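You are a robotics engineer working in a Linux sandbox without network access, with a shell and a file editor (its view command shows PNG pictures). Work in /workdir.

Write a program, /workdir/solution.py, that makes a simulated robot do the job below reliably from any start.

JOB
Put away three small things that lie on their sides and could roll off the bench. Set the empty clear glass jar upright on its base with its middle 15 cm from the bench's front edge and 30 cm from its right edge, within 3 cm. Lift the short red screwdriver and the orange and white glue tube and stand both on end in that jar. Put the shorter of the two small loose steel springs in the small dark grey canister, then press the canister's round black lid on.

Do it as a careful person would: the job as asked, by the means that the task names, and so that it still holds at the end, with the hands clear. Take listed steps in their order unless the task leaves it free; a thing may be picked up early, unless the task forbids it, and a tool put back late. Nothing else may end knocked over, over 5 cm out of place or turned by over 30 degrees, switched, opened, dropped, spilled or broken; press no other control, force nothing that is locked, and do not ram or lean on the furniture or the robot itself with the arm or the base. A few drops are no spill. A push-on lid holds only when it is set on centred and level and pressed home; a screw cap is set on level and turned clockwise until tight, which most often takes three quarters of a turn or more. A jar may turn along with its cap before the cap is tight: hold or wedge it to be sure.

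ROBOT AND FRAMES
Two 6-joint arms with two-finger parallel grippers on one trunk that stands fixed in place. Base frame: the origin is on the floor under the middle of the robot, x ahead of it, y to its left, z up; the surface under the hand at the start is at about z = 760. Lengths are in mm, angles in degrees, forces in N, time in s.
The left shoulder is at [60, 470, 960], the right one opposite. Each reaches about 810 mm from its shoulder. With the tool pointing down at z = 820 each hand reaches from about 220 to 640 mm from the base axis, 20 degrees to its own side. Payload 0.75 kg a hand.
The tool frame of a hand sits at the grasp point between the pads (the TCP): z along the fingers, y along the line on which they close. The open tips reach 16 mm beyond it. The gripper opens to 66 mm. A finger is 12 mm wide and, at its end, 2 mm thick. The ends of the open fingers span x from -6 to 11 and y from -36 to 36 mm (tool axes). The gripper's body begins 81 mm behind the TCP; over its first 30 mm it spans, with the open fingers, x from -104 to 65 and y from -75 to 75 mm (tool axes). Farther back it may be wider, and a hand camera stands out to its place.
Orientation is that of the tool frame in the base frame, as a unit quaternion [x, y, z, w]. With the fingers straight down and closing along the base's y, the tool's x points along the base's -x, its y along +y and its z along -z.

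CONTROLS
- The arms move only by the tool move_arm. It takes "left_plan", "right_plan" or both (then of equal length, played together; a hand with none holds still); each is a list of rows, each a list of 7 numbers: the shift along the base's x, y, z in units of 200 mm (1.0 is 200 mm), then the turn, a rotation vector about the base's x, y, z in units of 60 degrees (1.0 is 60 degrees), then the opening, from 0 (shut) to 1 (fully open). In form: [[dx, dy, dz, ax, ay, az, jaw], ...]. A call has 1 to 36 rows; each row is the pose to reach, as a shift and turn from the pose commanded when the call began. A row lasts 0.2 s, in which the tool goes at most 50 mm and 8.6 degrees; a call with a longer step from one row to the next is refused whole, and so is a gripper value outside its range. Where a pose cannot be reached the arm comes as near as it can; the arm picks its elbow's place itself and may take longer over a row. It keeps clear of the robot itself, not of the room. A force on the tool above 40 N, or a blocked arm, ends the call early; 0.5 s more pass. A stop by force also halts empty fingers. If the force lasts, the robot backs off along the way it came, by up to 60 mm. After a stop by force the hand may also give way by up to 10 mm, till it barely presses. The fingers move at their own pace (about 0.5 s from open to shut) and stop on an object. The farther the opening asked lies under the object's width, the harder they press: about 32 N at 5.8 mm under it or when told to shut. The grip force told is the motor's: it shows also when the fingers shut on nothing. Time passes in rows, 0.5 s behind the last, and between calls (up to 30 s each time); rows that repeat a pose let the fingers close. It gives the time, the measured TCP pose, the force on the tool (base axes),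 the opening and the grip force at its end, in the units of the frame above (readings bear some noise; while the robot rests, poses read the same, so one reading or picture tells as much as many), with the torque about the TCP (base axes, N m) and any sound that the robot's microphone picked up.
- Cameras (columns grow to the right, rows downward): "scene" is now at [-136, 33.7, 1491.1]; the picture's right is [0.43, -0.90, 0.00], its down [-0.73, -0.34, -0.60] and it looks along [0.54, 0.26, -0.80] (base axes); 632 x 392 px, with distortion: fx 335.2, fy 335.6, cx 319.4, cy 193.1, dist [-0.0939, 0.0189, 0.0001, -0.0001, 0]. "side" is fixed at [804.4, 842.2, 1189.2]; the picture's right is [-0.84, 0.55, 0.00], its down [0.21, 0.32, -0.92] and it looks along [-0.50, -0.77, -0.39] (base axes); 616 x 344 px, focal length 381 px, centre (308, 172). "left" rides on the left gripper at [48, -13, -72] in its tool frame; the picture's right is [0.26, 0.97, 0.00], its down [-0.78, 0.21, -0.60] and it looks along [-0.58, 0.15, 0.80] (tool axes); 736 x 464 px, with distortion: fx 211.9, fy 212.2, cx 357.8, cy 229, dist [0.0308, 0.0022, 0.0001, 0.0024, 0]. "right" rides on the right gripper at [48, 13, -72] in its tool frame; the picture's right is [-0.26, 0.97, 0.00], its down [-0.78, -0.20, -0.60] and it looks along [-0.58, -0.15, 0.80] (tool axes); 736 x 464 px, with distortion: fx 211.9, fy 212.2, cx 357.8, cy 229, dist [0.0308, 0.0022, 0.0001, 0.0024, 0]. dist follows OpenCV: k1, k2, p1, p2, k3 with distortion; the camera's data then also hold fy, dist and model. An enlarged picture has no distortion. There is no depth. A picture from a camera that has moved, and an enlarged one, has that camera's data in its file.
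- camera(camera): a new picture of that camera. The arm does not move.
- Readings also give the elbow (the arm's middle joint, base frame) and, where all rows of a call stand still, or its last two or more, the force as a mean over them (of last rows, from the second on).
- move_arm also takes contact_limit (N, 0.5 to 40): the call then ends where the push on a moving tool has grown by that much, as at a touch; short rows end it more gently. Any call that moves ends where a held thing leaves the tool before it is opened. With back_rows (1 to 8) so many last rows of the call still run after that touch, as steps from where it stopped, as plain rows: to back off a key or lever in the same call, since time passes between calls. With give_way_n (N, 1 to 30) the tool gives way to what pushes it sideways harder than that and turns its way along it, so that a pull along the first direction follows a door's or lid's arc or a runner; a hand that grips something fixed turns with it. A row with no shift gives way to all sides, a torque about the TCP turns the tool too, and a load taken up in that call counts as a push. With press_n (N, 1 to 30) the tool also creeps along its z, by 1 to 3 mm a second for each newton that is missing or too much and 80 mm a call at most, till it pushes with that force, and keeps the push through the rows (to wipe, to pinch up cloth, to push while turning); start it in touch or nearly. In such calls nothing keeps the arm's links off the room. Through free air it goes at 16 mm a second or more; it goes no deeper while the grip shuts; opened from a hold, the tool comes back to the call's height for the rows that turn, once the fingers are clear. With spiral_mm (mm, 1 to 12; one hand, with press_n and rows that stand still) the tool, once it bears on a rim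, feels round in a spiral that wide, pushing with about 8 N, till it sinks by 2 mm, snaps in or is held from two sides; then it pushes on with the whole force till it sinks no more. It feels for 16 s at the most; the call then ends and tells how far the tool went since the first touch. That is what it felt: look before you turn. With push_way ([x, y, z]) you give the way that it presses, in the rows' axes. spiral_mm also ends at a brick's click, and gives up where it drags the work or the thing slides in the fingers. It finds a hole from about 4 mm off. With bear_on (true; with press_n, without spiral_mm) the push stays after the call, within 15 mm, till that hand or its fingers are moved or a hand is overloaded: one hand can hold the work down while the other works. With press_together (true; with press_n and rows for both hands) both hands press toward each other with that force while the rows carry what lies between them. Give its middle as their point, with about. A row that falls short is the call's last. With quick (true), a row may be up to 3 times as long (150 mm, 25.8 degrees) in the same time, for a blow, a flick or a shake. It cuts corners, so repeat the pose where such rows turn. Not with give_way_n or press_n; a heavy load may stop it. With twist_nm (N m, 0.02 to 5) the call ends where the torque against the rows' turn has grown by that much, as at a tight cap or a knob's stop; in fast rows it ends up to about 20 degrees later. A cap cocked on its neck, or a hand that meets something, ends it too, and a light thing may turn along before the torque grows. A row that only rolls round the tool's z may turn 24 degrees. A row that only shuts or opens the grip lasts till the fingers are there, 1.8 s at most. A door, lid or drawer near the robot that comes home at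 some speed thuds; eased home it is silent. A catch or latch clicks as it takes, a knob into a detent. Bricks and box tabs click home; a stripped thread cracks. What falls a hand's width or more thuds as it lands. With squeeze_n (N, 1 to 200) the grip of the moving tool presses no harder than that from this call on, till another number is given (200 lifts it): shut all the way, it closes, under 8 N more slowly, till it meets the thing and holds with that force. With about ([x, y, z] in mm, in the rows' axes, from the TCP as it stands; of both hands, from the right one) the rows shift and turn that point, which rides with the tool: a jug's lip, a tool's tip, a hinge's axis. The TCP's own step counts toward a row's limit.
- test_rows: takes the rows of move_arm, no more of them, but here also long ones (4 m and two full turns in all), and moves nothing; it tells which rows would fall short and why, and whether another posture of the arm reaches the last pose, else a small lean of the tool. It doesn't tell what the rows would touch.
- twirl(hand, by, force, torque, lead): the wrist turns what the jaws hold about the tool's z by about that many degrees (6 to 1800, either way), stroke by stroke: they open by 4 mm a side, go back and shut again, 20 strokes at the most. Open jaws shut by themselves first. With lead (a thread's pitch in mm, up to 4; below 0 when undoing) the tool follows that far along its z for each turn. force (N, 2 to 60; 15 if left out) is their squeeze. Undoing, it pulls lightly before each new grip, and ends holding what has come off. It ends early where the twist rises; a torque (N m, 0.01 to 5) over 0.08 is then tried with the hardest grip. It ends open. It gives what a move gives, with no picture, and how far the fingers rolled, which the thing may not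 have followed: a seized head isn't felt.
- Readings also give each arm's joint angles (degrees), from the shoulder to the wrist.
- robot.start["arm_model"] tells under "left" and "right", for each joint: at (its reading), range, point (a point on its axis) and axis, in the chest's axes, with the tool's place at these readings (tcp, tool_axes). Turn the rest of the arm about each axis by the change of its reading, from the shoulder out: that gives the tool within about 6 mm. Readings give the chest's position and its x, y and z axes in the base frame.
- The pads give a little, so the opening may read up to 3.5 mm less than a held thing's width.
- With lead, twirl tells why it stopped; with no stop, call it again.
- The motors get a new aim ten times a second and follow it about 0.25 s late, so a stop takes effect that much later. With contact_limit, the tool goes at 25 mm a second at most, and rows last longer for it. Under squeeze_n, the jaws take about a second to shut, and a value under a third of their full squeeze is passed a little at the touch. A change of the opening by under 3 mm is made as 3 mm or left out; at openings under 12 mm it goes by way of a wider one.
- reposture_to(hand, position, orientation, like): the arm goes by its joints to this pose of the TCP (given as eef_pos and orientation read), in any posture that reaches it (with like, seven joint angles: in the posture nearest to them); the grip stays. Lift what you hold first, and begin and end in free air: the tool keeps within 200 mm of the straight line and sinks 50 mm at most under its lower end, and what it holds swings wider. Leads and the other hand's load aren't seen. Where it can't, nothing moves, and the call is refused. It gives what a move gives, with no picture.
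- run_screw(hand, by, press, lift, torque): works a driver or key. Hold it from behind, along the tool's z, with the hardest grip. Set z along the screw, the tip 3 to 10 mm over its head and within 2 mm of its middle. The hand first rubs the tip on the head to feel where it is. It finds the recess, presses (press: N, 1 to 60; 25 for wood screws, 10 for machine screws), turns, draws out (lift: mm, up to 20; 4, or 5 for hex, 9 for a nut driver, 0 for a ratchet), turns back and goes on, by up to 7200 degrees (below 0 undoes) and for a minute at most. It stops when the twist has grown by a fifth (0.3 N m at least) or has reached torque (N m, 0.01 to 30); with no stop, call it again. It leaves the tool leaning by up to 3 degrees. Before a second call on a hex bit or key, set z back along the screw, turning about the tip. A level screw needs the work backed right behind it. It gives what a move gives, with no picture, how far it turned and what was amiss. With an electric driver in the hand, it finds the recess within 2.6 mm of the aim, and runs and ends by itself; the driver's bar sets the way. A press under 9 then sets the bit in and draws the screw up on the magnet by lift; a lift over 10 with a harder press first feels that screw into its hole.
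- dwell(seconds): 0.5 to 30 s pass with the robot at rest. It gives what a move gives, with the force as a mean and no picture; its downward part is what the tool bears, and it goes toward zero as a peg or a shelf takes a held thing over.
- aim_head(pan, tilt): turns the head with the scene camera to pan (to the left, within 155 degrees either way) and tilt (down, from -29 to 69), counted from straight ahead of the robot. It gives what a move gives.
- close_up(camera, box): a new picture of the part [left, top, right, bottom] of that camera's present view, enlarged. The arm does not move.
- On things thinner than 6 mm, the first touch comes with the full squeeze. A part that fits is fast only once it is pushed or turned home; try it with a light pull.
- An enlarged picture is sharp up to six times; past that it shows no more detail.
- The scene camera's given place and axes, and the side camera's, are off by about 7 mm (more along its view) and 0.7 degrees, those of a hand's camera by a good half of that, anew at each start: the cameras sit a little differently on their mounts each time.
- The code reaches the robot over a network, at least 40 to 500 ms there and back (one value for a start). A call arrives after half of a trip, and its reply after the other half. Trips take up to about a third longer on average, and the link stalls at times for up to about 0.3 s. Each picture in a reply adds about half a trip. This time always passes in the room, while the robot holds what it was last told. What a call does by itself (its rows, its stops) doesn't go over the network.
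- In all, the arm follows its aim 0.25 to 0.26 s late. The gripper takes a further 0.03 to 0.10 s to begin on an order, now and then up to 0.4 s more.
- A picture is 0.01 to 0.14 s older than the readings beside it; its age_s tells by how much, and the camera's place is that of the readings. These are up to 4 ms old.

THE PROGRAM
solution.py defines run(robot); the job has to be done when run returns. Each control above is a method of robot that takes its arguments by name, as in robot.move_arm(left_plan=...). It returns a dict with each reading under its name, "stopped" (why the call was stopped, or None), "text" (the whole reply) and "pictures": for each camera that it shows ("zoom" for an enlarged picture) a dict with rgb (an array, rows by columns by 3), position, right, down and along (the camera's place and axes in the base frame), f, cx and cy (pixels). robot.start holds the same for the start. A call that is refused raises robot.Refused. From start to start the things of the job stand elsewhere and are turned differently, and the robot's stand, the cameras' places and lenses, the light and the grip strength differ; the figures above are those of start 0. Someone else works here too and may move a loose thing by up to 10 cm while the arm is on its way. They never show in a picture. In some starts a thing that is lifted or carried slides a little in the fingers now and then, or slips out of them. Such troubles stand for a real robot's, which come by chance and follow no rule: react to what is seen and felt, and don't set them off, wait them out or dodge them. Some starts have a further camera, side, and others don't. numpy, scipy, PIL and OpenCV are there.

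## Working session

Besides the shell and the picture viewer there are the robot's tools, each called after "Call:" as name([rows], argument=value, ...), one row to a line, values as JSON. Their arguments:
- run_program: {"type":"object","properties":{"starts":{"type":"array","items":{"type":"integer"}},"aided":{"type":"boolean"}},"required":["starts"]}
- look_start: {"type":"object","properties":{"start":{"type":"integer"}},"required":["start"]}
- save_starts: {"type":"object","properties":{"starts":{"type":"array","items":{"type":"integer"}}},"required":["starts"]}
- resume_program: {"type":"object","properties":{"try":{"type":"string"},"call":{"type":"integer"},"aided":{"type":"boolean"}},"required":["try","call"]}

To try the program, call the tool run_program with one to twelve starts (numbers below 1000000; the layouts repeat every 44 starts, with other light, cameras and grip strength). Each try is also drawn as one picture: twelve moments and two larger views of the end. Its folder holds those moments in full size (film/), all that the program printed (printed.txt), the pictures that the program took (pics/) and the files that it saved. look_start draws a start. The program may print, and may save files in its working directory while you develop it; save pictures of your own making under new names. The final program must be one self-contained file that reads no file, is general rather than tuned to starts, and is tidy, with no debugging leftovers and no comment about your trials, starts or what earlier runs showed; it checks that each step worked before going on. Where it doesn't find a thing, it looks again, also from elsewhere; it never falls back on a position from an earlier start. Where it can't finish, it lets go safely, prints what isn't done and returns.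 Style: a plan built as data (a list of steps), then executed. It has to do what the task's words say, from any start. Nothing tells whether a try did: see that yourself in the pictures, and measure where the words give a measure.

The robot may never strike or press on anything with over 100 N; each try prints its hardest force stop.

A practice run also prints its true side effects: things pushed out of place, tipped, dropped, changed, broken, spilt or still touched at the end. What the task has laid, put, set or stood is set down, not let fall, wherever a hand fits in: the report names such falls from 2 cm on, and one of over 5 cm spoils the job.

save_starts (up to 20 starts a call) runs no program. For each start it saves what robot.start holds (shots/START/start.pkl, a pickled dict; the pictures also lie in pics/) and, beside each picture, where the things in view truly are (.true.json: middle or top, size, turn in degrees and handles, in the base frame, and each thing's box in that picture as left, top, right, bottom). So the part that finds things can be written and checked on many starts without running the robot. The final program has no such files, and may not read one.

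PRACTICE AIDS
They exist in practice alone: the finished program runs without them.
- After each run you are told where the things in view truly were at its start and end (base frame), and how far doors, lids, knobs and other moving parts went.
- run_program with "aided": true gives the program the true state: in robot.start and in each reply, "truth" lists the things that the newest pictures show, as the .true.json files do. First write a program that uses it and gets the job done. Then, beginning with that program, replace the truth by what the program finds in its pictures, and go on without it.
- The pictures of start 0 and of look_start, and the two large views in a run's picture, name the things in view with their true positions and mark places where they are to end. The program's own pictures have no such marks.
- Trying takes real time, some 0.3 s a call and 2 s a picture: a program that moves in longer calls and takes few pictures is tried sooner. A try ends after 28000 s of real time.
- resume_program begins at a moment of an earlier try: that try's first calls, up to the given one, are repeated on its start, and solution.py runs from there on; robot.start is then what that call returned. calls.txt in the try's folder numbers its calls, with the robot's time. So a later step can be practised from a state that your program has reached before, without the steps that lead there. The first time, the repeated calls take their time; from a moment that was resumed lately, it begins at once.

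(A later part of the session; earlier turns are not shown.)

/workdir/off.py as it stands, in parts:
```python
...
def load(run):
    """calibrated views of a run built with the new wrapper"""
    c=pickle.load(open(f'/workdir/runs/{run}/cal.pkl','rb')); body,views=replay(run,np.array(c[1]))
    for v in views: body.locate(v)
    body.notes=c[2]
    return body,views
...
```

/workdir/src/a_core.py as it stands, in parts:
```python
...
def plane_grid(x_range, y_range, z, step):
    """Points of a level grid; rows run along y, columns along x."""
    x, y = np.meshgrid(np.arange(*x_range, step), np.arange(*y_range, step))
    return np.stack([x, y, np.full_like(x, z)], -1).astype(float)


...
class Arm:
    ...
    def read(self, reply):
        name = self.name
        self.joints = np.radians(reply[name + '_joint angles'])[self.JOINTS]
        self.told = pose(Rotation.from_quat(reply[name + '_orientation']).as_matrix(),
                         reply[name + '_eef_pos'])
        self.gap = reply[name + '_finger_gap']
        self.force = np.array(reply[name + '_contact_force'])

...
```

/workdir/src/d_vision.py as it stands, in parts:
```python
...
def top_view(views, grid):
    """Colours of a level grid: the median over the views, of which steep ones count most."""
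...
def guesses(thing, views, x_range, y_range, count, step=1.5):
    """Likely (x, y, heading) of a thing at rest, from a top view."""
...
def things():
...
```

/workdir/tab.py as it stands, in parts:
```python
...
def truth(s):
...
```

```bash
cd /workdir && cat src/b_robot.py src/c_calib.py
```

```text
class Body:
    """Moves the arms to true poses and takes calibrated pictures."""

    def __init__(self, robot):
        self.robot = robot
        self.arms = {name: Arm(name, robot.start) for name in ('left', 'right')}
        self.mounts = {name: np.zeros(6) for name in ('left', 'right', 'scene')}
        self.lenses = {name: View(robot.start['pictures'][name], name) for name in self.mounts}
        self.on_hand = {name: inverse(arm.told) @ self.lenses[name].told
                        for name, arm in self.arms.items()}
        self.reply = robot.start

    def call(self, control, **arguments):
        try:
            self.reply = getattr(self.robot, control)(**arguments)
        except self.robot.Refused as refusal:
            raise Trouble(f'{control} was refused: {refusal}')
        for arm in self.arms.values():
            arm.read(self.reply)
        return self.reply

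    # ---- pictures

    def locate(self, view):
        """Give a view its calibrated camera pose."""
        mount = self.mounts[view.camera]
        view.pose = view.told @ pose(rot(mount[:3]), mount[3:])
        if view.joints is not None:
            view.pose = self.arms[view.camera].correction(view.joints) @ view.pose
        return view

    def finish(self, picture, camera):
        arm = self.arms.get(camera)
        view = self.locate(View(picture, camera, arm.joints.copy() if arm else None))
        if arm:
            for side in (-1, 1):
                points = finger_points(arm.gap, side)
                view.hide(apply(arm.pose, points[points[:, 2] > -60]), view.focal[0] * 0.02)
        view.balance()
        return view

    def look(self, camera):
        self.lenses[camera] = self.finish(self.robot.camera(camera=camera)['pictures'][camera], camera)
        return self.lenses[camera]

    def eye(self, camera, tool=None):
        """The camera's model at its present place, or with its hand at a true pose."""
        view = copy.copy(self.lenses[camera])
        if camera in self.arms:
            mount = self.mounts[camera]
            tool = self.arms[camera].pose if tool is None else tool
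            view.pose = tool @ self.on_hand[camera] @ pose(rot(mount[:3]), mount[3:])
        return view

    def zoom(self, camera, point, radius):
        """An enlarged picture of a ball round a point."""
        view = self.eye(camera)
        rim = point + radius * np.r_[view.pose[:3, :2].T, -view.pose[:3, :2].T]
        pixels = view.project(rim)
        share = np.clip((np.ptp(pixels, axis=0) / view.size).max(), 1 / 6, 0.9)
        span = np.ceil(view.size * share)
        corner = np.clip(np.round(pixels.mean(0) - span / 2), 0, view.size - 1 - span)
        box = [int(n) for n in (*corner, *(corner + span))]
        return self.finish(self.robot.close_up(camera=camera, box=box)['pictures']['zoom'], camera)

    # ---- motion

    def play(self, arm, poses, **options):
        """Run commanded poses as rows; returns why the call stopped, or None."""
        rows, last = [], arm.commanded
        for target in poses:
            shift, turn = difference(target, last)
            count = int(max(np.linalg.norm(shift) / 48, np.degrees(np.linalg.norm(turn)) / 8.2)) + 1
            rows += [blend(last, target, (k + 1) / count) for k in range(count)]
            last = target
        for first in range(0, len(rows), 36):
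            part = rows[first:first + 36]
            steps = [difference(target, arm.commanded) for target in part]
            plan = [[*map(float, shift / 200), *map(float, np.degrees(turn) / 60), float(arm.jaw)]
                    for shift, turn in steps]
            stopped = self.call('move_arm', **{arm.name + '_plan': plan}, **options)['stopped']
            if stopped:
                arm.commanded, arm.doubt = arm.told, 1.0
                return stopped
            arm.commanded = part[-1]
        return None

    def route(self, arm, targets, stride):
        """Read poses and joints along straight lines through true poses."""
        path, now, joints = [], arm.told, arm.solve(arm.told, arm.joints)
        joints = arm.joints if joints is None else joints
        for target in targets:
            goal = arm.posture(target, margin=0)
            if goal is None:
                raise Trouble(f'the {arm.name} hand cannot reach {target[:3, 3].round()}')
            end = inverse(arm.correction(goal)) @ target
            exact = arm.solve(end, goal)
            goal = goal if exact is None else exact
            shift = end[:3, 3] - now[:3, 3]
            between = lambda share: arm.chain(joints + (goal - joints) * share)[2]
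            sweep = sum(np.linalg.norm(difference(between((k + 1) / 6), between(k / 6))[1])
                        for k in range(6))
            count = int(np.ceil(max(np.linalg.norm(shift) / stride, np.degrees(sweep) / 6.5, 1)))
            seed = joints
            for share in np.arange(1, count + 1) / count:
                turn = between(share) if sweep > 0.2 and share < 1 else blend(now, end, share)
                told = pose(turn[:3, :3], now[:3, 3] + shift * share)
                exact = arm.solve(told, seed)
                seed = joints + (goal - joints) * share if exact is None else exact
                path.append((told, seed))
            now, joints = end, goal
        return path

    def go(self, arm, *targets, stride=40.0, free=True, **options):
        """Move through true poses; in free air the miss at the end corrects later commands."""
        path = self.route(arm, targets, stride)
        poses, last = [], arm.solve(arm.told, arm.joints)
        for told, joints in path:
            step = joints - (arm.joints if last is None else last)
            arm.lead = np.clip(arm.lead + step / np.radians(0.08), -1, 1)
            poses.append(arm.command_for(told, joints))
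            last = joints
        stopped = self.play(arm, poses + poses[-1:], **options)
        if free and not stopped:
            shift, turn = difference(path[-1][0], arm.told)
            arm.bias += arm.doubt * np.r_[np.clip(shift, -15, 15), np.clip(turn, -0.03, 0.03) / 2]
            arm.doubt = 0.55
        return stopped

    def settle(self, arm, target, within=1.2, tries=7, **options):
        """Move to a true pose and correct until the tool is there; returns the miss in mm."""
        for _ in range(tries):
            self.go(arm, target, **options)
            miss = np.linalg.norm(apply(target, PADS) - apply(arm.pose, PADS))
            if miss < within:
                break
        return miss

    def jaws(self, arm, gap, **options):
        """Set the opening in mm and wait for the fingers."""
        arm.jaw = np.clip(gap / OPEN, 0, 1)
        self.play(arm, [arm.commanded] * 2, **options)
        return arm.gap


# ---------------------------------------------------------------- calibration

def below(u, v):
    """Directions of a stereographic map of everything under a camera."""
    r2 = u * u + v * v
    return np.stack([2 * u, 2 * v, r2 - 1], -1) / (1 + r2)[..., None]


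def landmarks(view):
    """Distinct spots of a view: their rays (camera axes) and their upright SIFT descriptions."""
    step = 0.5 / view.focal[0]
    u, v = np.meshgrid(*[np.arange(-0.9, 0.9, 0.01)] * 2)
    seen = view.sees(view.place + 1000 * below(u, v))
    u, v = np.meshgrid(np.arange(u[seen].min(), u[seen].max(), step),
                       np.arange(v[seen].min(), v[seen].max(), step))
    points = view.place + 1000 * below(u, v)
    grey = view.sample(cv2.cvtColor(view.rgb, cv2.COLOR_RGB2GRAY), points)
    usable = cv2.erode(np.uint8(view.sees(points)), np.ones((7, 7), np.uint8))
    sift = cv2.SIFT_create(contrastThreshold=0.015)
    spots = {}
    for spot in sift.detect(grey, usable):
        if spot.size < 14:
            spot.angle = 0
            spots[round(spot.pt[0]), round(spot.pt[1]), round(spot.size)] = spot
    spots, looks = sift.compute(grey, sorted(spots.values(), key=lambda s: -s.response)[:1200])
    if looks is None:
        return np.zeros((0, 3)), np.zeros((0, 128), np.float32)
    at = (np.array([spot.pt for spot in spots]) - 0.25) * step + [u[0, 0], v[0, 0]]
    return below(*at.T) @ view.pose[:3, :3], np.sqrt(looks / looks.sum(1, keepdims=True))


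def link_landmarks(views, found, slack):
    """Lists of (view, landmark) that show the same spot; slack is the angle that a ray may miss."""
    pairs = []
    for i, j in itertools.combinations(range(len(views)), 2):
        (rays_a, looks_a), (rays_b, looks_b) = found[i], found[j]
        if min(len(rays_a), len(rays_b)) < 20 or np.allclose(views[i].place, views[j].place):
            continue
        a, b = (np.float32(rays @ view.pose[:3, :3].T)
                for rays, view in ((rays_a, views[i]), (rays_b, views[j])))
        base = np.float32(unit(views[j].place - views[i].place))
        across = unit(np.cross(base, a)).astype(np.float32) @ b.T
        fits = ((np.abs(across) < slack) & (a @ b.T > 0.75)
                & ((a @ base)[:, None] - (b @ base)[None] > -slack))
        alike = np.where(fits, looks_a @ looks_b.T, 0)
        rows, best = np.arange(len(alike)), alike.argmax(1)
        first, mutual = alike[rows, best], alike.argmax(0)[best] == rows
        alike[rows, best] = 0
        good = mutual & (first > 0.92) & (1 - first < 0.55 * (1 - alike.max(1)))
        rows, best = rows[good], best[good]
        if len(rows) < 12:
            continue
        if slack > 0.05:
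            u, v = rays_a[rows], rays_b[best]
            _, agree = cv2.findEssentialMat(u[:, :2] / u[:, 2:], v[:, :2] / v[:, 2:], np.eye(3),
                                            cv2.RANSAC, 0.99, 0.003, 300)
            if agree is None or agree.sum() < 11:
                continue
            rows, best = rows[agree.ravel() > 0], best[agree.ravel() > 0]
        pairs += [(-first[x], (i, x), (j, y)) for x, y in zip(rows, best)]
    tracks = {}
    for _, one, other in sorted(pairs):
        a, b = (tracks.setdefault(key, dict([key])) for key in (one, other))
        if not a.keys() & b.keys():
            a.update(b)
            tracks.update({key: a for key in b.items()})
    return [list(t.items()) for t in {id(t): t for t in tracks.values()}.values() if len(t) >= 3]


def adjust(body, views, found, slack):
    """Fit joint offsets, camera mounts and landmark places to all pictures at once.

    Returns how many well-fitting landmarks each view shows.
    """
    tracks = link_landmarks(views, found, slack)
    if len(tracks) < 50:
        return np.zeros(len(views), int)
    which = np.array([i for track in tracks for i, _ in track])
    spot = np.array([k for k, track in enumerate(tracks) for _ in track])
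    rays = np.array([found[i][0][x] for track in tracks for i, x in track])
    firsts = np.flatnonzero(np.diff(spot, prepend=-1))
    poses = np.array([view.pose for view in views])[which]
    seen = np.einsum('nij,nj->ni', poses[:, :3, :3], rays)
    range_ = np.minimum((poses[:, 2, 3] - TABLE - 20) / np.maximum(-seen[:, 2], 0.1), 1500)
    places = (np.add.reduceat(poses[:, :3, 3] + seen * range_[:, None], firsts)
              / np.bincount(spot)[:, None])
    slot = {'left': 0, 'right': 14, 'scene': 20}
    spread = np.r_[np.tile(np.r_[[0.03, 0.02, 0.02, 0.05, 0.05, 0.05], [0.002] * 2,
                                 [0.006] * 3, [3.5] * 3], 2), [0.012] * 3, [8.0] * 3]
    noise = np.array([0.4 / min(view.focal[0], 500) for view in views])[which]
    noise = noise * np.array([0.6 if view.camera == 'scene' else 1 for view in views])[which]
    left, right = body.arms.values()
    numbers = np.r_[left.offsets, body.mounts['left'], right.offsets, body.mounts['right'],
                    body.mounts['scene']]
    for turn in range(20):
        for name, at in slot.items():
            body.mounts[name] = numbers[at + 8:at + 14].copy()
            if name in body.arms:
                body.arms[name].offsets = numbers[at:at + 8].copy()
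        effect = np.zeros((len(views), 6, 34))
        for i, view in enumerate(views):
            body.locate(view)
            at = slot[view.camera]
            effect[i, :3, at + 8:at + 11] = effect[i, 3:, at + 11:at + 14] = view.pose[:3, :3]
            if view.joints is not None:
                arm = body.arms[view.camera]
                terms = arm.error_terms(view.joints)
                axes, points, _ = arm.chain(view.joints + terms @ arm.offsets)
                effect[i, :, at:at + 8] = np.r_[axes.T, np.cross(axes, view.place - points).T] @ terms
        poses = np.array([view.pose for view in views])[which]
        sight = places[spot] - poses[:, :3, 3]
        length = np.linalg.norm(sight, axis=1)
        sight /= length[:, None]
        seen = np.einsum('nij,nj->ni', poses[:, :3, :3], rays)
        miss = np.linalg.norm(sight - seen, axis=1)
        scale = np.maximum(noise, 0.3 * slack * 0.7 ** turn)
        weight = 1 / np.hypot(scale, miss)
        by_place = (np.eye(3) - sight[:, :, None] * sight[:, None]) * (weight / length)[:, None, None]
        by_number = np.concatenate([skew(seen) * weight[:, None, None], -by_place], 2) @ effect[which]
        residual = (sight - seen) * weight[:, None]
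        own = np.linalg.inv(np.add.reduceat(by_place @ by_place, firsts) + 1e-7 * np.eye(3))
        cross = np.add.reduceat(by_place @ by_number, firsts)
        pull = np.add.reduceat(by_place @ residual[:, :, None], firsts)
        rows, mixed = by_number.reshape(-1, 34), cross.reshape(-1, 34)
        normal = rows.T @ rows - mixed.T @ (own @ cross).reshape(-1, 34) + np.diag(spread ** -2)
        slope = rows.T @ residual.ravel() - mixed.T @ (own @ pull).ravel() + numbers / spread ** 2
        step = -np.linalg.solve(normal, slope)
        numbers += step
        move = (own @ (pull + cross @ step[:, None]))[:, :, 0]
        places -= move / np.maximum(1, 3 * np.linalg.norm(move, axis=1) / length[firsts])[:, None]
    fits = miss < 2.5 * noise
    sure = np.add.reduceat(fits.astype(int), firsts) >= 3
    return np.bincount(which[fits & sure[spot]], minlength=len(views))


PARK = {'left': pose(facing(0), [330, 500, 1060]), 'right': pose(facing(20), [300, -380, 1060])}
# Places high over the bench, each with the (heading, pitch, spin) from which a hand looks round.
SURVEY = {
    'left': [((400, 470, 1080), [(0, 0, 0), (90, 10, 0), (-80, 15, 10)]),
             ((520, 400, 1010), [(-100, 5, 0), (0, 25, 70), (70, 20, 0), (-10, -5, 0)]),
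             ((400, 300, 1090), [(-30, 15, -70), (60, 20, 0), (-110, 20, -40)]),
             ((470, 200, 1030), [(-120, 20, -90), (-30, 25, 60), (30, 15, -40)]),
             ((330, 160, 1060), [(-50, 0, 0), (-130, 25, -90), (20, 25, 20)]),
             ((380, 70, 980), [(-50, 15, -90), (-50, 15, 70)])],
    'right': [((290, -130, 1070), [(50, 0, 0), (120, 20, 60), (-10, 20, -20)]),
              ((410, -70, 1020), [(50, 15, 90), (120, 25, 0), (-10, 15, 0), (50, 10, -80)]),
              ((320, 0, 1060), [(60, 15, 0), (130, 30, 70), (0, 30, -50)]),
              ((420, 90, 1050), [(60, 40, 0)]),
              ((300, 60, 970), [(70, 20, 0), (70, 20, 90), (60, 20, -80)]),
              ((330, -60, 950), [(40, -10, 0), (60, 0, -70)])]}


def survey(body):
    """Pictures of the bench from the head and from both hands in many postures."""
    for arm in reversed(body.arms.values()):
        arm.jaw = 1.0
        body.go(arm, PARK[arm.name])
    body.call('aim_head', pan=15, tilt=50)
    body.look('scene')
    views = [body.zoom('scene', np.array([x, y, TABLE]), 170) for x, y in ((420, 0), (500, 380))]
    for name, arm in body.arms.items():
        for place, turns in SURVEY[name]:
            for turn in turns:
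                target = pose(facing(*turn), place)
                if arm.posture(target) is not None:
                    body.go(arm, target)
                    views.append(body.look(name))
        body.go(arm, PARK[name])
    return views


def calibrate(body, views):
    found = [landmarks(view) for view in views]
    for slack in (0.2, 0.008):
        counts = adjust(body, views, found, slack)
    for name in body.arms:
        if sum(count >= 15 for view, count in zip(views, counts) if view.camera == name) < 8:
            raise Trouble(f'the {name} arm could not be calibrated')
```

```bash
cd /workdir && cat src/d_vision.py; cat build.py devwrap.py off.py tab.py exp5.py t15.py
```

```text
# ---------------------------------------------------------------- finding things

# A tint turns a picture (and its pixels per mm) into an image in which a thing is bright.

def darkness(rgb, scale=None):
    return -2 * np.log(rgb.mean(-1, dtype=np.float32) + 12)


def haze(rgb, scale):
    """Darkness, scaled up for the faint edges of glass."""
    return 4 * darkness(rgb)


def greyness(rgb, scale):
    """Mid grey, as bare steel looks from afar in a picture with a white bench."""
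    low, high = np.float32(rgb.min(-1)), np.float32(rgb.max(-1))
    return np.clip(np.minimum(195 - high, low - 30) / 50, 0, 1) * (low > 0.7 * high)


def redness(rgb, scale):
    r, g, b = np.moveaxis(np.float32(rgb), -1, 0)
    return np.clip((r - np.maximum(g, b) - np.abs(g - b)) / (r + 15) * 3.5 - 0.5, 0, 1)


def orangeness(rgb, scale):
    r, g, b = np.moveaxis(np.float32(rgb), -1, 0)
    return np.clip(np.minimum(r - g, 2 * (g - b)) / (r + 15) * 4.5 - 0.5, 0, 1)


def coils(rgb, scale):
    """Patches that are ribbed as finely as a spring."""
    blur = lambda image, mm: cv2.GaussianBlur(image, None, mm * scale)
    ripple = np.abs(blur(darkness(rgb), 0.14) - blur(darkness(rgb), 0.4))
    energy = blur(np.minimum(ripple, 0.12), 0.5)
    disc = cv2.getStructuringElement(cv2.MORPH_ELLIPSE, (int(2 * scale) * 2 + 1,) * 2)
    return 12 * cv2.morphologyEx(energy, cv2.MORPH_OPEN, disc)


FLANK, RIM, SEAM, MOUTH = range(4)


def flank(*profile):
    """Edges along both sides of a profile of (distance along the axis, radius)."""
    along, radius = np.array(profile, float).T
    s = np.linspace(along[0], along[-1], int(min(np.ptp(along) / 3, 12)) + 3)[1:-1]
    slope = np.interp(s + 0.5, along, radius) - np.interp(s - 0.5, along, radius)
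    return [(FLANK, a, np.interp(a, along, radius), side, -b, 1)
            for a, b in zip(s, slope) for side in (-1, 1)]


def circle_edge(kind, s, radius, outward=0, count=12):
    """Edges round a circle: a body's end (RIM), a change of paint (SEAM) or an opening (MOUTH)."""
    return [(kind, s, radius, 2 * np.pi * (k + 0.5) / count, outward, kind != SEAM)
            for k in range(count)]


def drum(low, high, radius, count, kind=RIM):
    return (flank((low, radius), (high, radius)) + circle_edge(kind, low, radius, -1, count)
            + circle_edge(kind, high, radius, 1, count))


class Thing:
    """A body of revolution whose edges show in a tint. Its axis starts at the end to go down."""

    def __init__(self, name, tint, profile, edges, level, lying=None, faint=np.inf):
        self.name, self.tint, self.edges = name, tint, np.array(edges, float)
        self.profile = np.array(profile, float)
        self.length, self.radius = self.profile.max(0)
        self.level, self.lying, self.faint = level, lying, faint
        self.middle = self.axis = None

    def at(self, s):
        return self.middle + self.axis * (s - self.length / 2)

    def width(self, s):
        return 2 * np.interp(s, *self.profile.T)

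    def resting(self, x, y, heading):
        """Middles and axes of the thing at rest on the bench."""
        x, y, heading = np.broadcast_arrays(x, y, heading)
        height, rise = self.lying or (self.length / 2, np.pi / 2)
        axis = np.stack([np.cos(heading) * np.cos(rise), np.sin(heading) * np.cos(rise),
                         np.full(x.shape, np.sin(rise))], -1)
        return np.stack([x, y, np.full(x.shape, TABLE + height)], -1), axis

    def worth(self, contrast):
        """How well a step in the tint speaks for an edge of this thing."""
        return contrast / (np.abs(contrast) + 0.4) / (1 + (contrast / self.faint) ** 4)

    def outline(self, middles, axes, eye):
        """For each pose: edge points as seen from the eye, their normals, and which ones show."""
        kind, s, radius, angle, axial, radial = self.edges.T
        axes = axes[:, None]
        centres = middles[:, None] + (s - self.length / 2)[:, None] * axes
        along = ((eye - centres) * axes).sum(-1)
        toward = eye - centres - along[..., None] * axes
        across = np.linalg.norm(toward, axis=-1) + 1e-6
        grazing = (radius - axial * along) / across
        angle = np.where(kind == FLANK, angle * np.arccos(np.clip(grazing, -1, 1)), angle)
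        toward /= across[..., None]
        out = np.cos(angle)[..., None] * toward + np.sin(angle)[..., None] * np.cross(axes, toward)
        facing_eye = np.cos(angle) * across - radius
        shows = np.select([kind == FLANK, kind == RIM, kind == SEAM],
                          [np.abs(grazing) < 1, (facing_eye > 0) != (axial * along > 0),
                           facing_eye > 0.3 * np.hypot(along, across)], True)
        return centres + radius[:, None] * out, axial[:, None] * axes + radial[:, None] * out, shows


def match(thing, parts, middles, axes, reach):
    """Mean contrast across the thing's edges, for each pose, over (view, tint image) pairs."""
    total, weight = 0, 0.1 * len(thing.edges)
    for view, image in parts:
        points, normals, shows = thing.outline(middles, axes, view.place)
        both = points + np.array([-reach, reach])[:, None, None, None] * normals
        inside, outside = view.sample(image, both)
        shows = shows & view.sees(points)
        total = total + (thing.worth(inside - outside) * shows).sum(1)
        weight = weight + shows.sum(1)
    return total / weight


def fit(thing, views, place, start, steps, reaches=(3.0, 1.2, 0.5)):
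    """Climb to the numbers whose pose, place(numbers), matches the views best."""
    numbers = np.array(start, float)
    middle = place(numbers[None])[0][0]
    crops = [view.crop(middle, np.hypot(thing.length / 2, thing.radius) + 20) for view in views]
    crops = [(view, thing.tint(view.rgb, view.scale(middle))) for view in crops if view is not None]
    if not crops:
        return numbers, 0.0
    moves = np.array([m for m in itertools.product((0, -1, 1), repeat=len(numbers))
                      if np.count_nonzero(m) <= 2]) * steps
    for reach in reaches:
        parts = [(view, cv2.GaussianBlur(image, None, max(0.6 * reach * view.scale(middle), 0.5)))
                 for view, image in crops]
        for size in (reach, reach / 2.5):
            for _ in range(8):
                scores = match(thing, parts, *place(numbers + size * moves), reach)
                numbers = numbers + size * moves[scores.argmax()]
                if scores.argmax() == 0:
                    break
    return numbers, scores.max()


def best_views(views, point, count):
    """The views that show a point most closely and steeply."""
    worth = [view.sees(point[None])[0] * view.scale(point) * unit(view.place - point)[2]
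             for view in views]
    return [views[k] for k in np.argsort(worth)[::-1][:count] if worth[k] > 0]


def top_view(views, grid):
    """Colours of a level grid: the median over the views, of which steep ones count most."""
    colours, weights = [], []
    for view in views:
        steep = unit(view.place - grid)[..., 2]
        weight = view.sees(grid) * (steep > 0.5) * steep ** 4 * np.minimum(view.scale(grid), 1.5) ** 2
        colours.append(view.sample(view.rgb, grid))
        weights.append(np.float32(weight))
    colours, weights = np.array(colours), np.array(weights)
    order = np.argsort(colours.sum(-1, dtype=np.uint16), 0)
    running = np.cumsum(np.take_along_axis(weights, order, 0), 0)
    median = np.take_along_axis(order, (running < 0.55 * running[-1]).sum(0)[None], 0)
    return np.take_along_axis(colours, median[..., None], 0)[0], running[-1] > 0


def guesses(thing, views, x_range, y_range, count, step=1.5):
    """Likely (x, y, heading) of a thing at rest, from a top view."""
    grid = plane_grid(x_range, y_range, TABLE + thing.level, step)
    colours, seen = top_view(views, grid)
    pad = int(thing.length / step) + 20
    image = np.pad(cv2.GaussianBlur(thing.tint(colours, 1 / step), None, 0.8), pad, 'edge')
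    rows, columns = seen.shape
    best, turned = np.full(seen.shape, -1.0), np.zeros(seen.shape)
    for heading in np.radians(np.arange(0, 360, 10) if thing.lying else [0]):
        middle, axis = thing.resting(np.zeros(1), 0, heading)
        points, normals, shows = (a[0] for a in thing.outline(middle, axis, np.array([1, 1, 1e5])))
        ends = (points[:, :2] + np.array([-2, 2])[:, None, None] * normals[:, :2])[:, shows]
        score = np.zeros(seen.shape, np.float32)
        for (x0, y0), (x1, y1) in zip(*(np.round(ends / step).astype(int) + pad)):
            score += thing.worth(image[y0:y0 + rows, x0:x0 + columns] - image[y1:y1 + rows, x1:x1 + columns])
        score /= shows.sum()
        turned[score > best] = heading
        best = np.maximum(best, score)
    peaks = np.argwhere(seen & (best == ndimage.maximum_filter(best, 11)))
    peaks = peaks[np.argsort(-best[tuple(peaks.T)])[:count]]
    return [(*grid[r, c, :2], turned[r, c]) for r, c in peaks]


def fit_resting(thing, views, guess, reaches=(3.0, 1.2, 0.5)):
    """Middle, axis and match of a thing at rest near a guess of (x, y, heading)."""
    count = 3 if thing.lying else 2
    place = lambda n: thing.resting(n[:, 0], n[:, 1], n[:, 2] if thing.lying else 0)
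    steps = np.array([1, 1, 2.5 / thing.length])[:count]
    numbers, score = fit(thing, views, place, guess[:count], steps, reaches)
    middle, axis = place(numbers[None])
    return middle[0], axis[0], score


def search(thing, views, x_range, y_range, count=6):
    """Fitted (middle, axis, match) for the likely places of a thing, the best first."""
    fits = [fit_resting(thing, best_views(views, np.array([x, y, TABLE + thing.level]), 8),
                        (x, y, heading), (2.5, 1.2))
            for x, y, heading in guesses(thing, views, x_range, y_range, count)]
    return sorted(fits, key=lambda found: -found[2])


HANDLE = [(0, 8.5), (2, 10), (6, 12), (12, 13.3), (16, 13.4), (24, 12.6), (32, 10.8), (40, 8.8),
          (47, 8.1), (54, 8.8), (59, 9.6), (62, 9)]


def things():
    return {
        'jar': Thing('glass jar', haze, [(0, 31), (65, 31)], drum(0, 65, 31, 32), 3, faint=4),
        'canister': Thing('canister', darkness, [(0, 15.5), (49, 15.5)],
                          drum(0, 48.5, 15.5, 12) + circle_edge(MOUTH, 48.5, 14.2, count=36), 49),
        'lid': Thing('canister lid', darkness, [(0, 18), (7, 18)], drum(0, 6.7, 17.7, 36), 5),
        'screwdriver': Thing('screwdriver', redness, HANDLE + [(62.5, 2.7), (86, 2.7), (94, 0.5)],
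                             flank(*HANDLE) + circle_edge(RIM, 0, 8.5, -1)
                             + circle_edge(RIM, 62, 9, 1), 11, lying=(10.2, -0.1)),
        'tube': Thing('glue tube', orangeness,
                      [(0, 4.9), (15, 4.9), (20, 7.5), (53, 7.5), (57.3, 1.5)],
                      drum(0, 15, 4.9, 8) + drum(22.3, 31.3, 7.5, 10, SEAM)
                      + drum(34.8, 40.8, 7.5, 10, SEAM) + drum(48, 52.8, 7.5, 10, SEAM),
                      10, lying=(7.5, 0)),
        'spring': Thing('short spring', coils, [(0, 4), (26.5, 4)], drum(0, 26.5, 4, 24),
                        4, lying=(4.3, 0)),
        'bar': Thing('short spring', greyness, [(0, 4), (26.5, 4)], drum(0, 26.5, 4, 24),
                        4, lying=(4.3, 0))}
import glob,pickle,sys
cal={}
for f in sorted(glob.glob('/workdir/runs/*/cal.pkl')):
    k,x=pickle.load(open(f,'rb'))[:2]
    if any(x): cal[k]=[round(v,6) for v in x]
s=''.join(open(f).read() for f in sorted(glob.glob('/workdir/src/*.py')))
if sys.argv[1:]!=['final']:
    s+=''.join(open(f).read() for f in sys.argv[1:])+open('/workdir/devwrap.py').read()+'_CAL='+repr(cal if sys.argv[1:] else {})+'\n'
open('/workdir/solution.py','w').write(s); compile(s,'s','exec')

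import pickle as _pk, traceback as _tb, time as _time
np.set_printoptions(precision=1,suppress=True,linewidth=200)
class _Rec:
    def __init__(s,r): s._r=r; s.start=r.start; s.Refused=r.Refused; s._log=[]; s.truth={}; s._see(r.start); s.notes=[]
    def _see(s,rep):
        for t in rep.get('truth') or []: s.truth[t['name']]=t
    def __getattr__(s,n):
        def f(**k):
            rep=getattr(s._r,n)(**k); s._see(rep); keep={a:b for a,b in rep.items() if a not in('text','pictures')}
            if 'sound' in rep.get('text','') or rep.get('stopped'): keep['text']=rep['text']
            keep['pictures']={c:{**p,'rgb':cv2.imencode('.png',p['rgb'])[1]} for c,p in rep.get('pictures',{}).items()}
            s._log.append((n,k,keep)); return rep
        return f
_run=run; _BODY=[]; _init=Body.__init__
def _init2(s,r): _init(s,r); _BODY.append(s)
Body.__init__=_init2
def _key(st): return str((st['left_eef_pos'],st['left_joint angles'],round(st['pictures']['scene']['f'],1)))
def _numbers(b): L,R=b.arms.values(); return np.r_[L.offsets,b.mounts['left'],R.offsets,b.mounts['right'],b.mounts['scene']]
def cached(body):
    x=_CAL.get(_key(body.robot.start))
    if x is None: return False
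    x=np.array(x)
    for name,at in {'left':0,'right':14,'scene':20}.items():
        body.mounts[name]=x[at+8:at+14].copy()
        if name in body.arms: body.arms[name].offsets=x[at:at+8].copy()
    return True
def run(robot):
    r=_Rec(robot); t=_time.time()
    try: _run(r)
    finally:
        _pk.dump((robot.start,r._log),open('log.pkl','wb')); print('real s',round(_time.time()-t))
        if _BODY: _pk.dump((_key(robot.start),_numbers(_BODY[0]).tolist(),r.notes),open('cal.pkl','wb'))
import pickle,glob,json,sys,time,cv2,numpy as np
from mont import mont
np.set_printoptions(precision=1,suppress=True,linewidth=200)
for f in sorted(glob.glob('/workdir/src/*.py')): exec(compile(open(f).read(),f,'exec'))
def loadlog(run):
    st,log=pickle.load(open(glob.glob(f'/workdir/runs/{run}/log.pkl')[0] if not run.endswith('/') else run+'log.pkl','rb'))
    for n,k,rep in log:
        for p in rep.get('pictures',{}).values(): p['rgb']=cv2.imdecode(p['rgb'],1)
    return st,log
class Fake:
    def __init__(s,st): s.start=st
def oldviews(run,start):
    st=pickle.load(open(f'shots/{start}/start.pkl','rb')); body=Body(Fake(st)); views=[]
    for f in sorted(glob.glob(f'runs/{run}/pics/*.json')):
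        n=f.split('/')[-1][:-5]; c=n[4:]
        if n.startswith('000') or c=='scene': continue
        p=json.load(open(f)); p['rgb']=cv2.imread(f[:-4]+'png')[...,::-1]
        if c=='zoom': views.append(body.finish(p,'scene')); continue
        a=body.arms[c]; a.read(st); M=inverse(a.told)@View(st['pictures'][c],c).told
        T=View(p,c).told@inverse(M); a.joints=a.posture(T,-20); a.told=T; a.gap=66
        views.append(body.finish(p,c))
    return body,views
def replay(run,x=None):
    """body + list of (call index, view) for every picture of a logged run"""
    st,log=loadlog(run); body=Body(Fake(st)); views=[]
    if x is not None: setnum(body,x)
    for i,(n,k,rep) in enumerate(log):
        if 'left_eef_pos' in rep:
            for a in body.arms.values(): a.read(rep)
        for c,p in rep.get('pictures',{}).items():
            if k['camera']=='side': continue
            v=body.finish(p,k['camera']); v.zoom=c=='zoom'; v.index=i; v.truth={t['name']:t for t in rep.get('truth') or []}
            if v.joints is not None: v.tool_told=body.arms[v.camera].told; v.gap=body.arms[v.camera].gap
            views.append(v)
    return body,views
def old006(run):
    L=pickle.load(open(f'runs/{run}/log.pkl','rb')); st=L[-1][2]; body=Body(Fake(st)); views=[]
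    for tag,rd,rep in L[:-1]:
        for a in body.arms.values(): a.read(rd)
        h='left' if tag=='L' else 'right'; views.append(body.finish(rep['pictures'][h],h))
    return body,views
WORK=[('left',pose(facing(0),[582,403,775])),('left',pose(facing(-50,-30),[360,100,830])),('left',pose(facing(-50),[290,20,820])),('right',pose(facing(50),[320,-110,775])),('right',pose(facing(60),[290,20,820])),('right',pose(facing(60,30),[360,100,820]))]
def setnum(body,x):
    for name,at in {'left':0,'right':14,'scene':20}.items():
        body.mounts[name]=x[at+8:at+14].copy()
        if name in body.arms: body.arms[name].offsets=x[at:at+8].copy()
def workposes(body,x):
    out=[]
    for h,T in WORK:
        setnum(body,x*0); q=body.arms[h].posture(T); setnum(body,x); out.append(body.arms[h].correction(q)@T)
    return out
def compare(body,x,ref):
    A,B=workposes(body,x),workposes(body,ref); d=[difference(a,b) for a,b in zip(A,B)]
    return 'pos '+str(np.array([np.linalg.norm(s) for s,_ in d]))+' z '+str(np.array([s[2] for s,_ in d]))+' rot '+str(np.array([np.degrees(np.linalg.norm(t)) for _,t in d]).round(2).tolist())+' mount '+str((x-ref)[11:14])+str((x-ref)[25:28])
def load(run):
    """calibrated views of a run built with the new wrapper"""
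    c=pickle.load(open(f'/workdir/runs/{run}/cal.pkl','rb')); body,views=replay(run,np.array(c[1]))
    for v in views: body.locate(v)
    body.notes=c[2]
    return body,views
def draw(v,lines,scale=1,col=(0,255,255)):
    im=cv2.resize(v.rgb[...,::-1],None,fx=scale,fy=scale,interpolation=cv2.INTER_CUBIC) if isinstance(v,View) else v
    for P in lines:
        P=np.array(P,float); P=np.concatenate([np.linspace(a,b,12) for a,b in zip(P[:-1],P[1:])])
        cv2.polylines(im,[np.int32(np.clip((v.project(P)+.5)*scale-.5,-9000,9000)*8)],False,col,1,cv2.LINE_AA,3)
    cv2.putText(im,f'{getattr(v,"index","")} {v.camera}',(3,14),0,0.5,(0,255,255),1)
    return im
def circle(c,r,z=None):
    a=np.linspace(0,2*np.pi,25); return np.c_[c[0]+r*np.cos(a),c[1]+r*np.sin(a),a*0+(c[2] if z is None else z)]
def whiten(views):
    g=plane_grid((240,640),(-140,420),TABLE,6)
    for v in views:
        p=v.sample(v.rgb,g)[v.sees(g)].astype(float)
        p=p[p.min(1)>0.6*p.max(1)] if len(p) else p
        v.gain=200/np.median(p[p.sum(1)>=np.percentile(p.sum(1),50)],0) if len(p)>20 else np.ones(3)
def dots(v,thing,m,a,im=None,scale=1):
    im=draw(v,[],scale) if im is None else im
    P,_,sh=thing.outline(m[None],a[None],v.place)
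    for p in (v.project(P[0][sh[0]])+.5)*scale-.5: cv2.circle(im,tuple(np.int32(np.clip(p,-9000,9000)*8).tolist()),12,(0,255,255),-1,cv2.LINE_AA,3)
    return im
import json,glob,pickle
import numpy as np
def truth(s):
    T={}
    for c in ['scene','right','left','side']:
        try: j=json.load(open(f'shots/{s}/pics/000_{c}.true.json'))
        except: continue
        for t in j['things']:
            k=t['name']
            if k=='insulating tape': k+=str(int(t['size'][0]))
            T.setdefault(k,t)
    return T
if __name__=='__main__':
    names=set()
    for s in range(48):
        T=truth(s); names|=set(T)
    print(names)
    for n in sorted(names):
        print('==',n)
        for s in range(48):
            T=truth(s)
            if n in T:
                t=T[n]
                if n in ('glass jar','short screwdriver','glue tube','short spring','long spring','canister','canister lid','workbench end') or s<5:
                    print(s,t.get('centre',t.get('top')),t.get('size'),t.get('yaw'),t.get('tilt'))

def reachable(arm,p,spin=0,heading=None):
    hd=heading_of(np.array(p)-arm.points[0]) if heading is None else heading
    for t in range(0,50,5):
        T=pads_at(facing(hd,t,spin),np.array(p,float)); q=arm.posture(T)
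        if q is not None and np.degrees(q[2])>42: return T
def run(robot):
    body=Body(robot); L,R=body.arms['left'],body.arms['right']
    views=survey(body); calibrate(body,views)
    tr=lambda n:np.array(robot.truth[n]['centre'])
    body.zoom('scene',np.array([340,-20,780.]),170)
    sh=np.array(robot.truth['workbench end']['top'])-[300,0,760]
    def look(a,T,p,r,tag):
        body.go(a,T); body.look(a.name); body.zoom(a.name,p,r); robot.notes.append((tag,len(robot._log)-1))
    for n,z,r in (('glass jar',890,55),('canister',880,40),('canister lid',850,30)):
        body.look('scene'); p=tr(n); look(R,reachable(R,[p[0],p[1],z]),p,r,n)
    body.go(R,shifted(R.pose,[0,0,100]),PARK['right'])
    for n,p,hd,r in (('screwdriver',[584,402,770],8,60),('tube',[587,441,767],-67,45),('short',[586,304,764],21,35),('long',[506,217,764],-20,35)):
        p=p+sh; T=pads_at(facing(hd,10),p+[0,0,90 if n!='long' else 130])
        if n=='long': body.go(L,shifted(L.pose,[0,0,60]))
        if n=='screwdriver': body.go(L,shifted(T,[0,0,80]))
        look(L,T,p,r,n)
exec(open('off.py').read())
from tab import truth
N={'jar':'glass jar','canister':'canister','lid':'canister lid','screwdriver':'short screwdriver','tube':'glue tube','bar':'short spring'}
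ims=[]
for s in map(int,sys.argv[1:]):
    body,views=load(f'014_start{s}'); V=[v for v in views if v.index<76 and (v.zoom or v.camera!='scene')]; T=truth(s); TH=things(); Z=[v for v in views if v.zoom]; o=f'{s}'
    for n,k in zip(N,range(3,9)):
        th=TH[n]; F=search(th,V,(200,760),(-260,580)); c=np.array(T[N[n]]['centre']); r=[np.linalg.norm((m-c)[:2])<14 for m,a,sc in F]
        if not any(r): o+=f' | {n} MISSED'; continue
        i=r.index(True); m,a,sc=F[i]; other=max([f[2] for f,x in zip(F,r) if not x]+[0])
        if n=='bar': th=TH['spring']
        m2,a2,sc2=fit_resting(th,[Z[k]],(*m[:2],np.arctan2(a[1],a[0])))
        o+=f' | {n} {sc:.2f}/{other:.2f} close {sc2:.2f} {(m2-m)[:2].round(1).tolist()}'
        if len(ims)<18: ims.append(dots(Z[k],th,m2,a2))
    print(o)
mont(ims,'v/m.png',6,300)
```

View /workdir/start0/pics/000_scene.png

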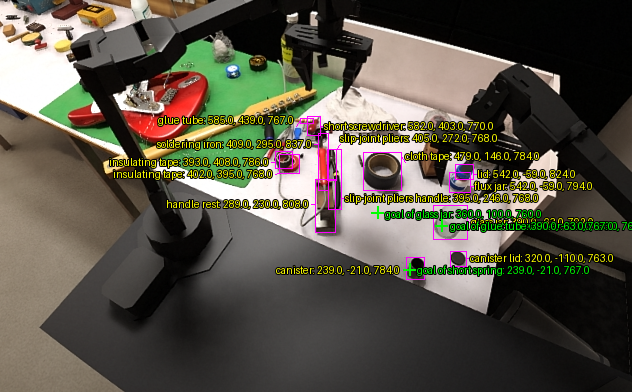

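```bash
cd /workdir && export OMP_NUM_THREADS=1 && cat mont.py stops.py t16.py && ls runs && time python3 t15.py 0 24 4
```

```text
import sys,cv2,numpy as np
def mont(files,out,cols=2,w=736,label=True):
    ims=[]
    for f in files:
        im=cv2.imread(f) if isinstance(f,str) else f
        im=cv2.resize(im,(w,int(im.shape[0]*w/im.shape[1])),interpolation=cv2.INTER_AREA if im.shape[1]>w else cv2.INTER_CUBIC)
        if label and isinstance(f,str): cv2.putText(im,f.split('/')[-1][:-4],(3,14),0,0.5,(0,255,255),1)
        ims.append(im)
    h=max(i.shape[0] for i in ims)
    ims=[np.pad(i,((0,h-i.shape[0]),(0,0),(0,0))) for i in ims]
    while len(ims)%cols: ims.append(ims[0]*0)
    cv2.imwrite(out,np.vstack([np.hstack(ims[i:i+cols]) for i in range(0,len(ims),cols)]))
if __name__=='__main__':
    mont(sys.argv[4:],sys.argv[1],int(sys.argv[2]),int(sys.argv[3]))
import pickle,sys,glob,numpy as np
np.set_printoptions(precision=0,suppress=True,linewidth=200)
for f in sorted(glob.glob(f'runs/{sys.argv[1]}*/log.pkl')):
    st,log=pickle.load(open(f,'rb'))
    for i,(n,k,rep) in enumerate(log):
        if rep.get('stopped'):
            h='left' if 'left_plan' in k else 'right'; P=np.array(k.get(h+'_plan',[[0]*7]))
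            print(f.split('/')[1],i+1,h,len(P),'rows',P[-1,:3]*200,rep['stopped'][:110],np.array(rep[h+'_eef_pos']),np.array(rep[h+'_joint angles'])[[0,1,3,4,5,6]],np.array(rep[h+'_contact_force']))
exec(open('off.py').read())
from tab import truth
ims=[]
for s in (0,2,4,7,10,24,29,36):
    body,views=load(f'014_start{s}'); whiten(views); V=[v for v in views if v.index<76 and (v.zoom or v.camera!='scene')]; T=truth(s)
    for c in ('left','right','scene'):
        G=np.array([200/v.gain for v in views if v.camera==c]); print(s,c,np.percentile(G[:,1],[0,25,75,100]),(G[:,0]/G[:,1]).mean().round(2),(G[:,0]/G[:,1]).std().round(3),(G[:,2]/G[:,1]).mean().round(2),end=' | ')
    print()
    j=np.array(T['glass jar']['centre']); col,_=top_view(V,plane_grid((j[0]-60,j[0]+60),(j[1]-60,j[1]+60),763,.6)); f=np.log(np.float32(col)+1)
    ims.append(np.vstack([col[...,::-1],np.uint8(np.clip(128+1500*(f[...,1]-f[...,0]),0,255))[...,None].repeat(3,2)]))
mont(ims,'v/m.png',8,200)
004_start0
005_start0
006_start10
006_start3
007_start3
008_start3
009_start3
009_start7
010_start10
010_start3
011_start10
011_start3
012_start11
012_start3
013_start3
014_start0
014_start10
014_start2
014_start24
014_start29
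014_start36
014_start4
014_start7
0 | jar 0.71/0.36 close 0.42 [0.5, 0.6] | canister 0.45/0.30 close 0.51 [-2.9, 0.6] | lid 0.74/0.41 close 0.55 [-0.3, -1.0] | screwdriver 0.49/0.24 close 0.43 [-1.4, -0.2] | tube 0.48/0.23 close 0.51 [1.5, 1.4] | bar 0.35/0.41 close 0.39 [-1.0, -2.4]
24 | jar 0.63/0.38 close 0.51 [1.8, 1.0] | canister 0.71/0.29 close 0.61 [-0.9, -0.4] | lid 0.78/0.44 close 0.51 [-0.5, 0.5] | screwdriver 0.54/0.25 close 0.45 [-1.2, 0.0] | tube 0.45/0.20 close 0.51 [1.5, -0.7] | bar 0.44/0.33 close 0.38 [2.8, -0.3]
4 | jar 0.59/0.35 close 0.21 [0.1, 2.9] | canister 0.59/0.29 close 0.48 [-0.5, -0.2] | lid 0.77/0.46 close 0.54 [-0.2, -0.2] | screwdriver 0.51/0.24 close 0.40 [-1.5, -0.2] | tube 0.52/0.24 close 0.52 [1.5, 1.2] | bar 0.41/0.39 close 0.40 [1.9, -0.8]
real	1m11.261s
user	1m8.807s
sys	0m2.205s
```

View /workdir/v/m.png

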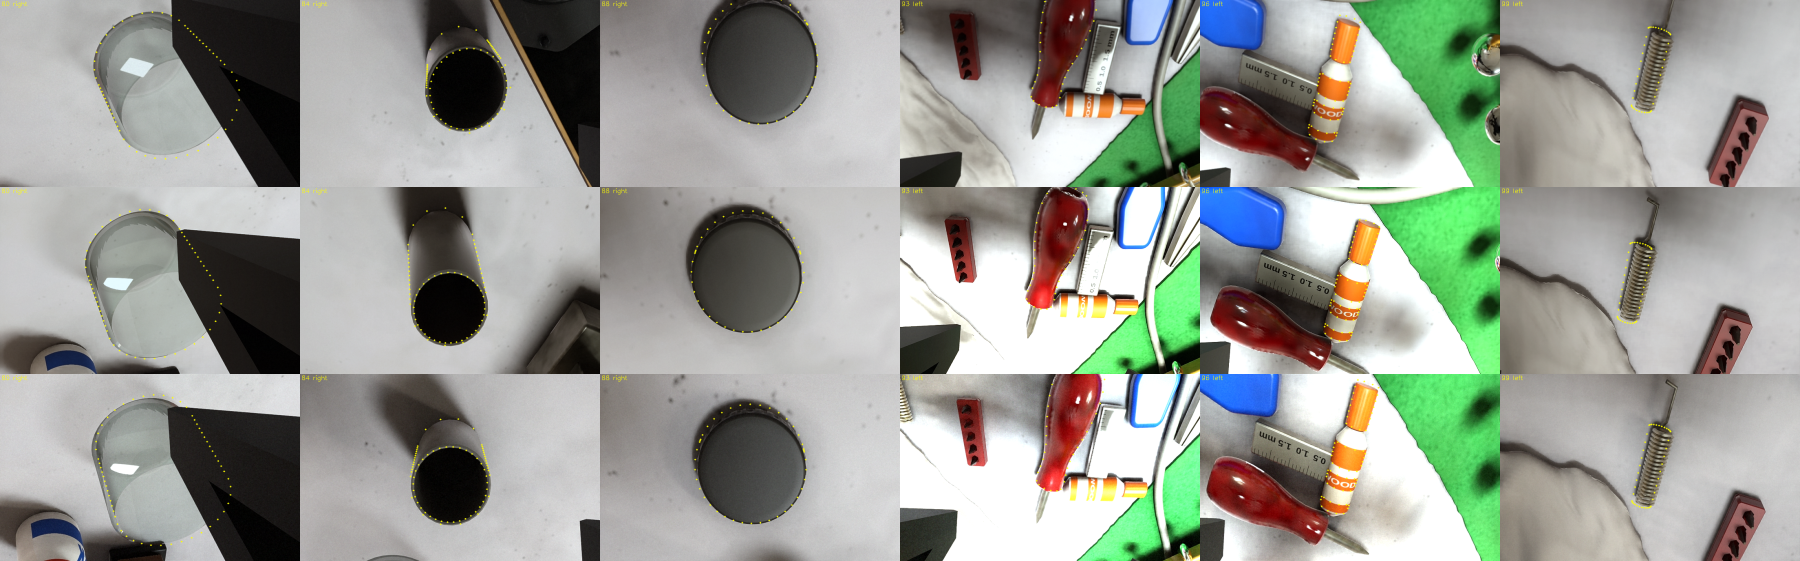

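```bash
cd /workdir && export OMP_NUM_THREADS=1 && cat > t17.py <<'EOF'
exec(open('off.py').read())
from tab import truth
N={'jar':'glass jar','canister':'canister','screwdriver':'short screwdriver','tube':'glue tube','bar':'short spring'}
ims=[]
for s in map(int,sys.argv[1:]):
    body,views=load(f'014_start{s}'); V=[v for v in views if v.index<76 and (v.zoom or v.camera!='scene')]; T=truth(s); TH=things(); o=f'{s}'
    sh=np.array(T['workbench end']['top'])-[300,0,760] if 'workbench end' in T else np.zeros(3)
    for n in N:
        th=TH[n]; c=np.array(T[N[n]]['centre']) if N[n] in T else None
        if c is None: continue
        G=guesses(th,V,(200,760),(-260,580),60); r=[np.hypot(*(np.array(g[:2])-c[:2]))<14 for g in G]
        o+=f' | {n} rank {r.index(True) if any(r) else None}'
    print(o,T['short spring']['size'],T['glass jar']['centre'])
    if s in (2,7): ims.append(top_view(V,plane_grid((120,780),(-340,580),760,1.))[0][::-1,:,::-1].copy())
if ims: cv2.imwrite('v/m.png',np.hstack(ims))
EOF
(python3 t17.py 0 4 10 24 > /tmp/a.txt &  python3 t17.py 2 7 29 36; wait; cat /tmp/a.txt)
```

```text
2 | jar rank 6 | canister rank 0 | screwdriver rank 0 | tube rank 0 | bar rank 11 [9.0, 9.0, 26.0] [463.0, -67.0, 792.0]
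7 | jar rank 0 | canister rank 0 | screwdriver rank 0 | tube rank 0 | bar rank 0 [9.0, 9.0, 26.0] [441.0, -4.0, 792.0]
29 | jar rank 8 | canister rank 0 | screwdriver rank 0 | tube rank 0 | bar rank 3 [9.0, 9.0, 26.0] [454.0, -93.0, 792.0]
36 | jar rank 0 | canister rank 0 | screwdriver rank 0 | tube rank 0 | bar rank 0 [9.0, 9.0, 26.0] [414.0, 19.0, 792.0]
0 | jar rank 3 | canister rank 0 | screwdriver rank 0 | tube rank 0 | bar rank 1 [9.0, 9.0, 26.0] [390.0, -63.0, 792.0]
4 | jar rank 5 | canister rank 0 | screwdriver rank 0 | tube rank 0 | bar rank 1 [9.0, 9.0, 26.0] [497.0, -36.0, 792.0]
10 | jar rank 3 | canister rank 0 | screwdriver rank 0 | tube rank 0 | bar rank 0 [9.0, 9.0, 26.0] [463.0, -57.0, 792.0]
24 | jar rank 2 | canister rank 0 | screwdriver rank 0 | tube rank 0 | bar rank 0 [9.0, 9.0, 26.0] [490.0, -50.0, 792.0]
```

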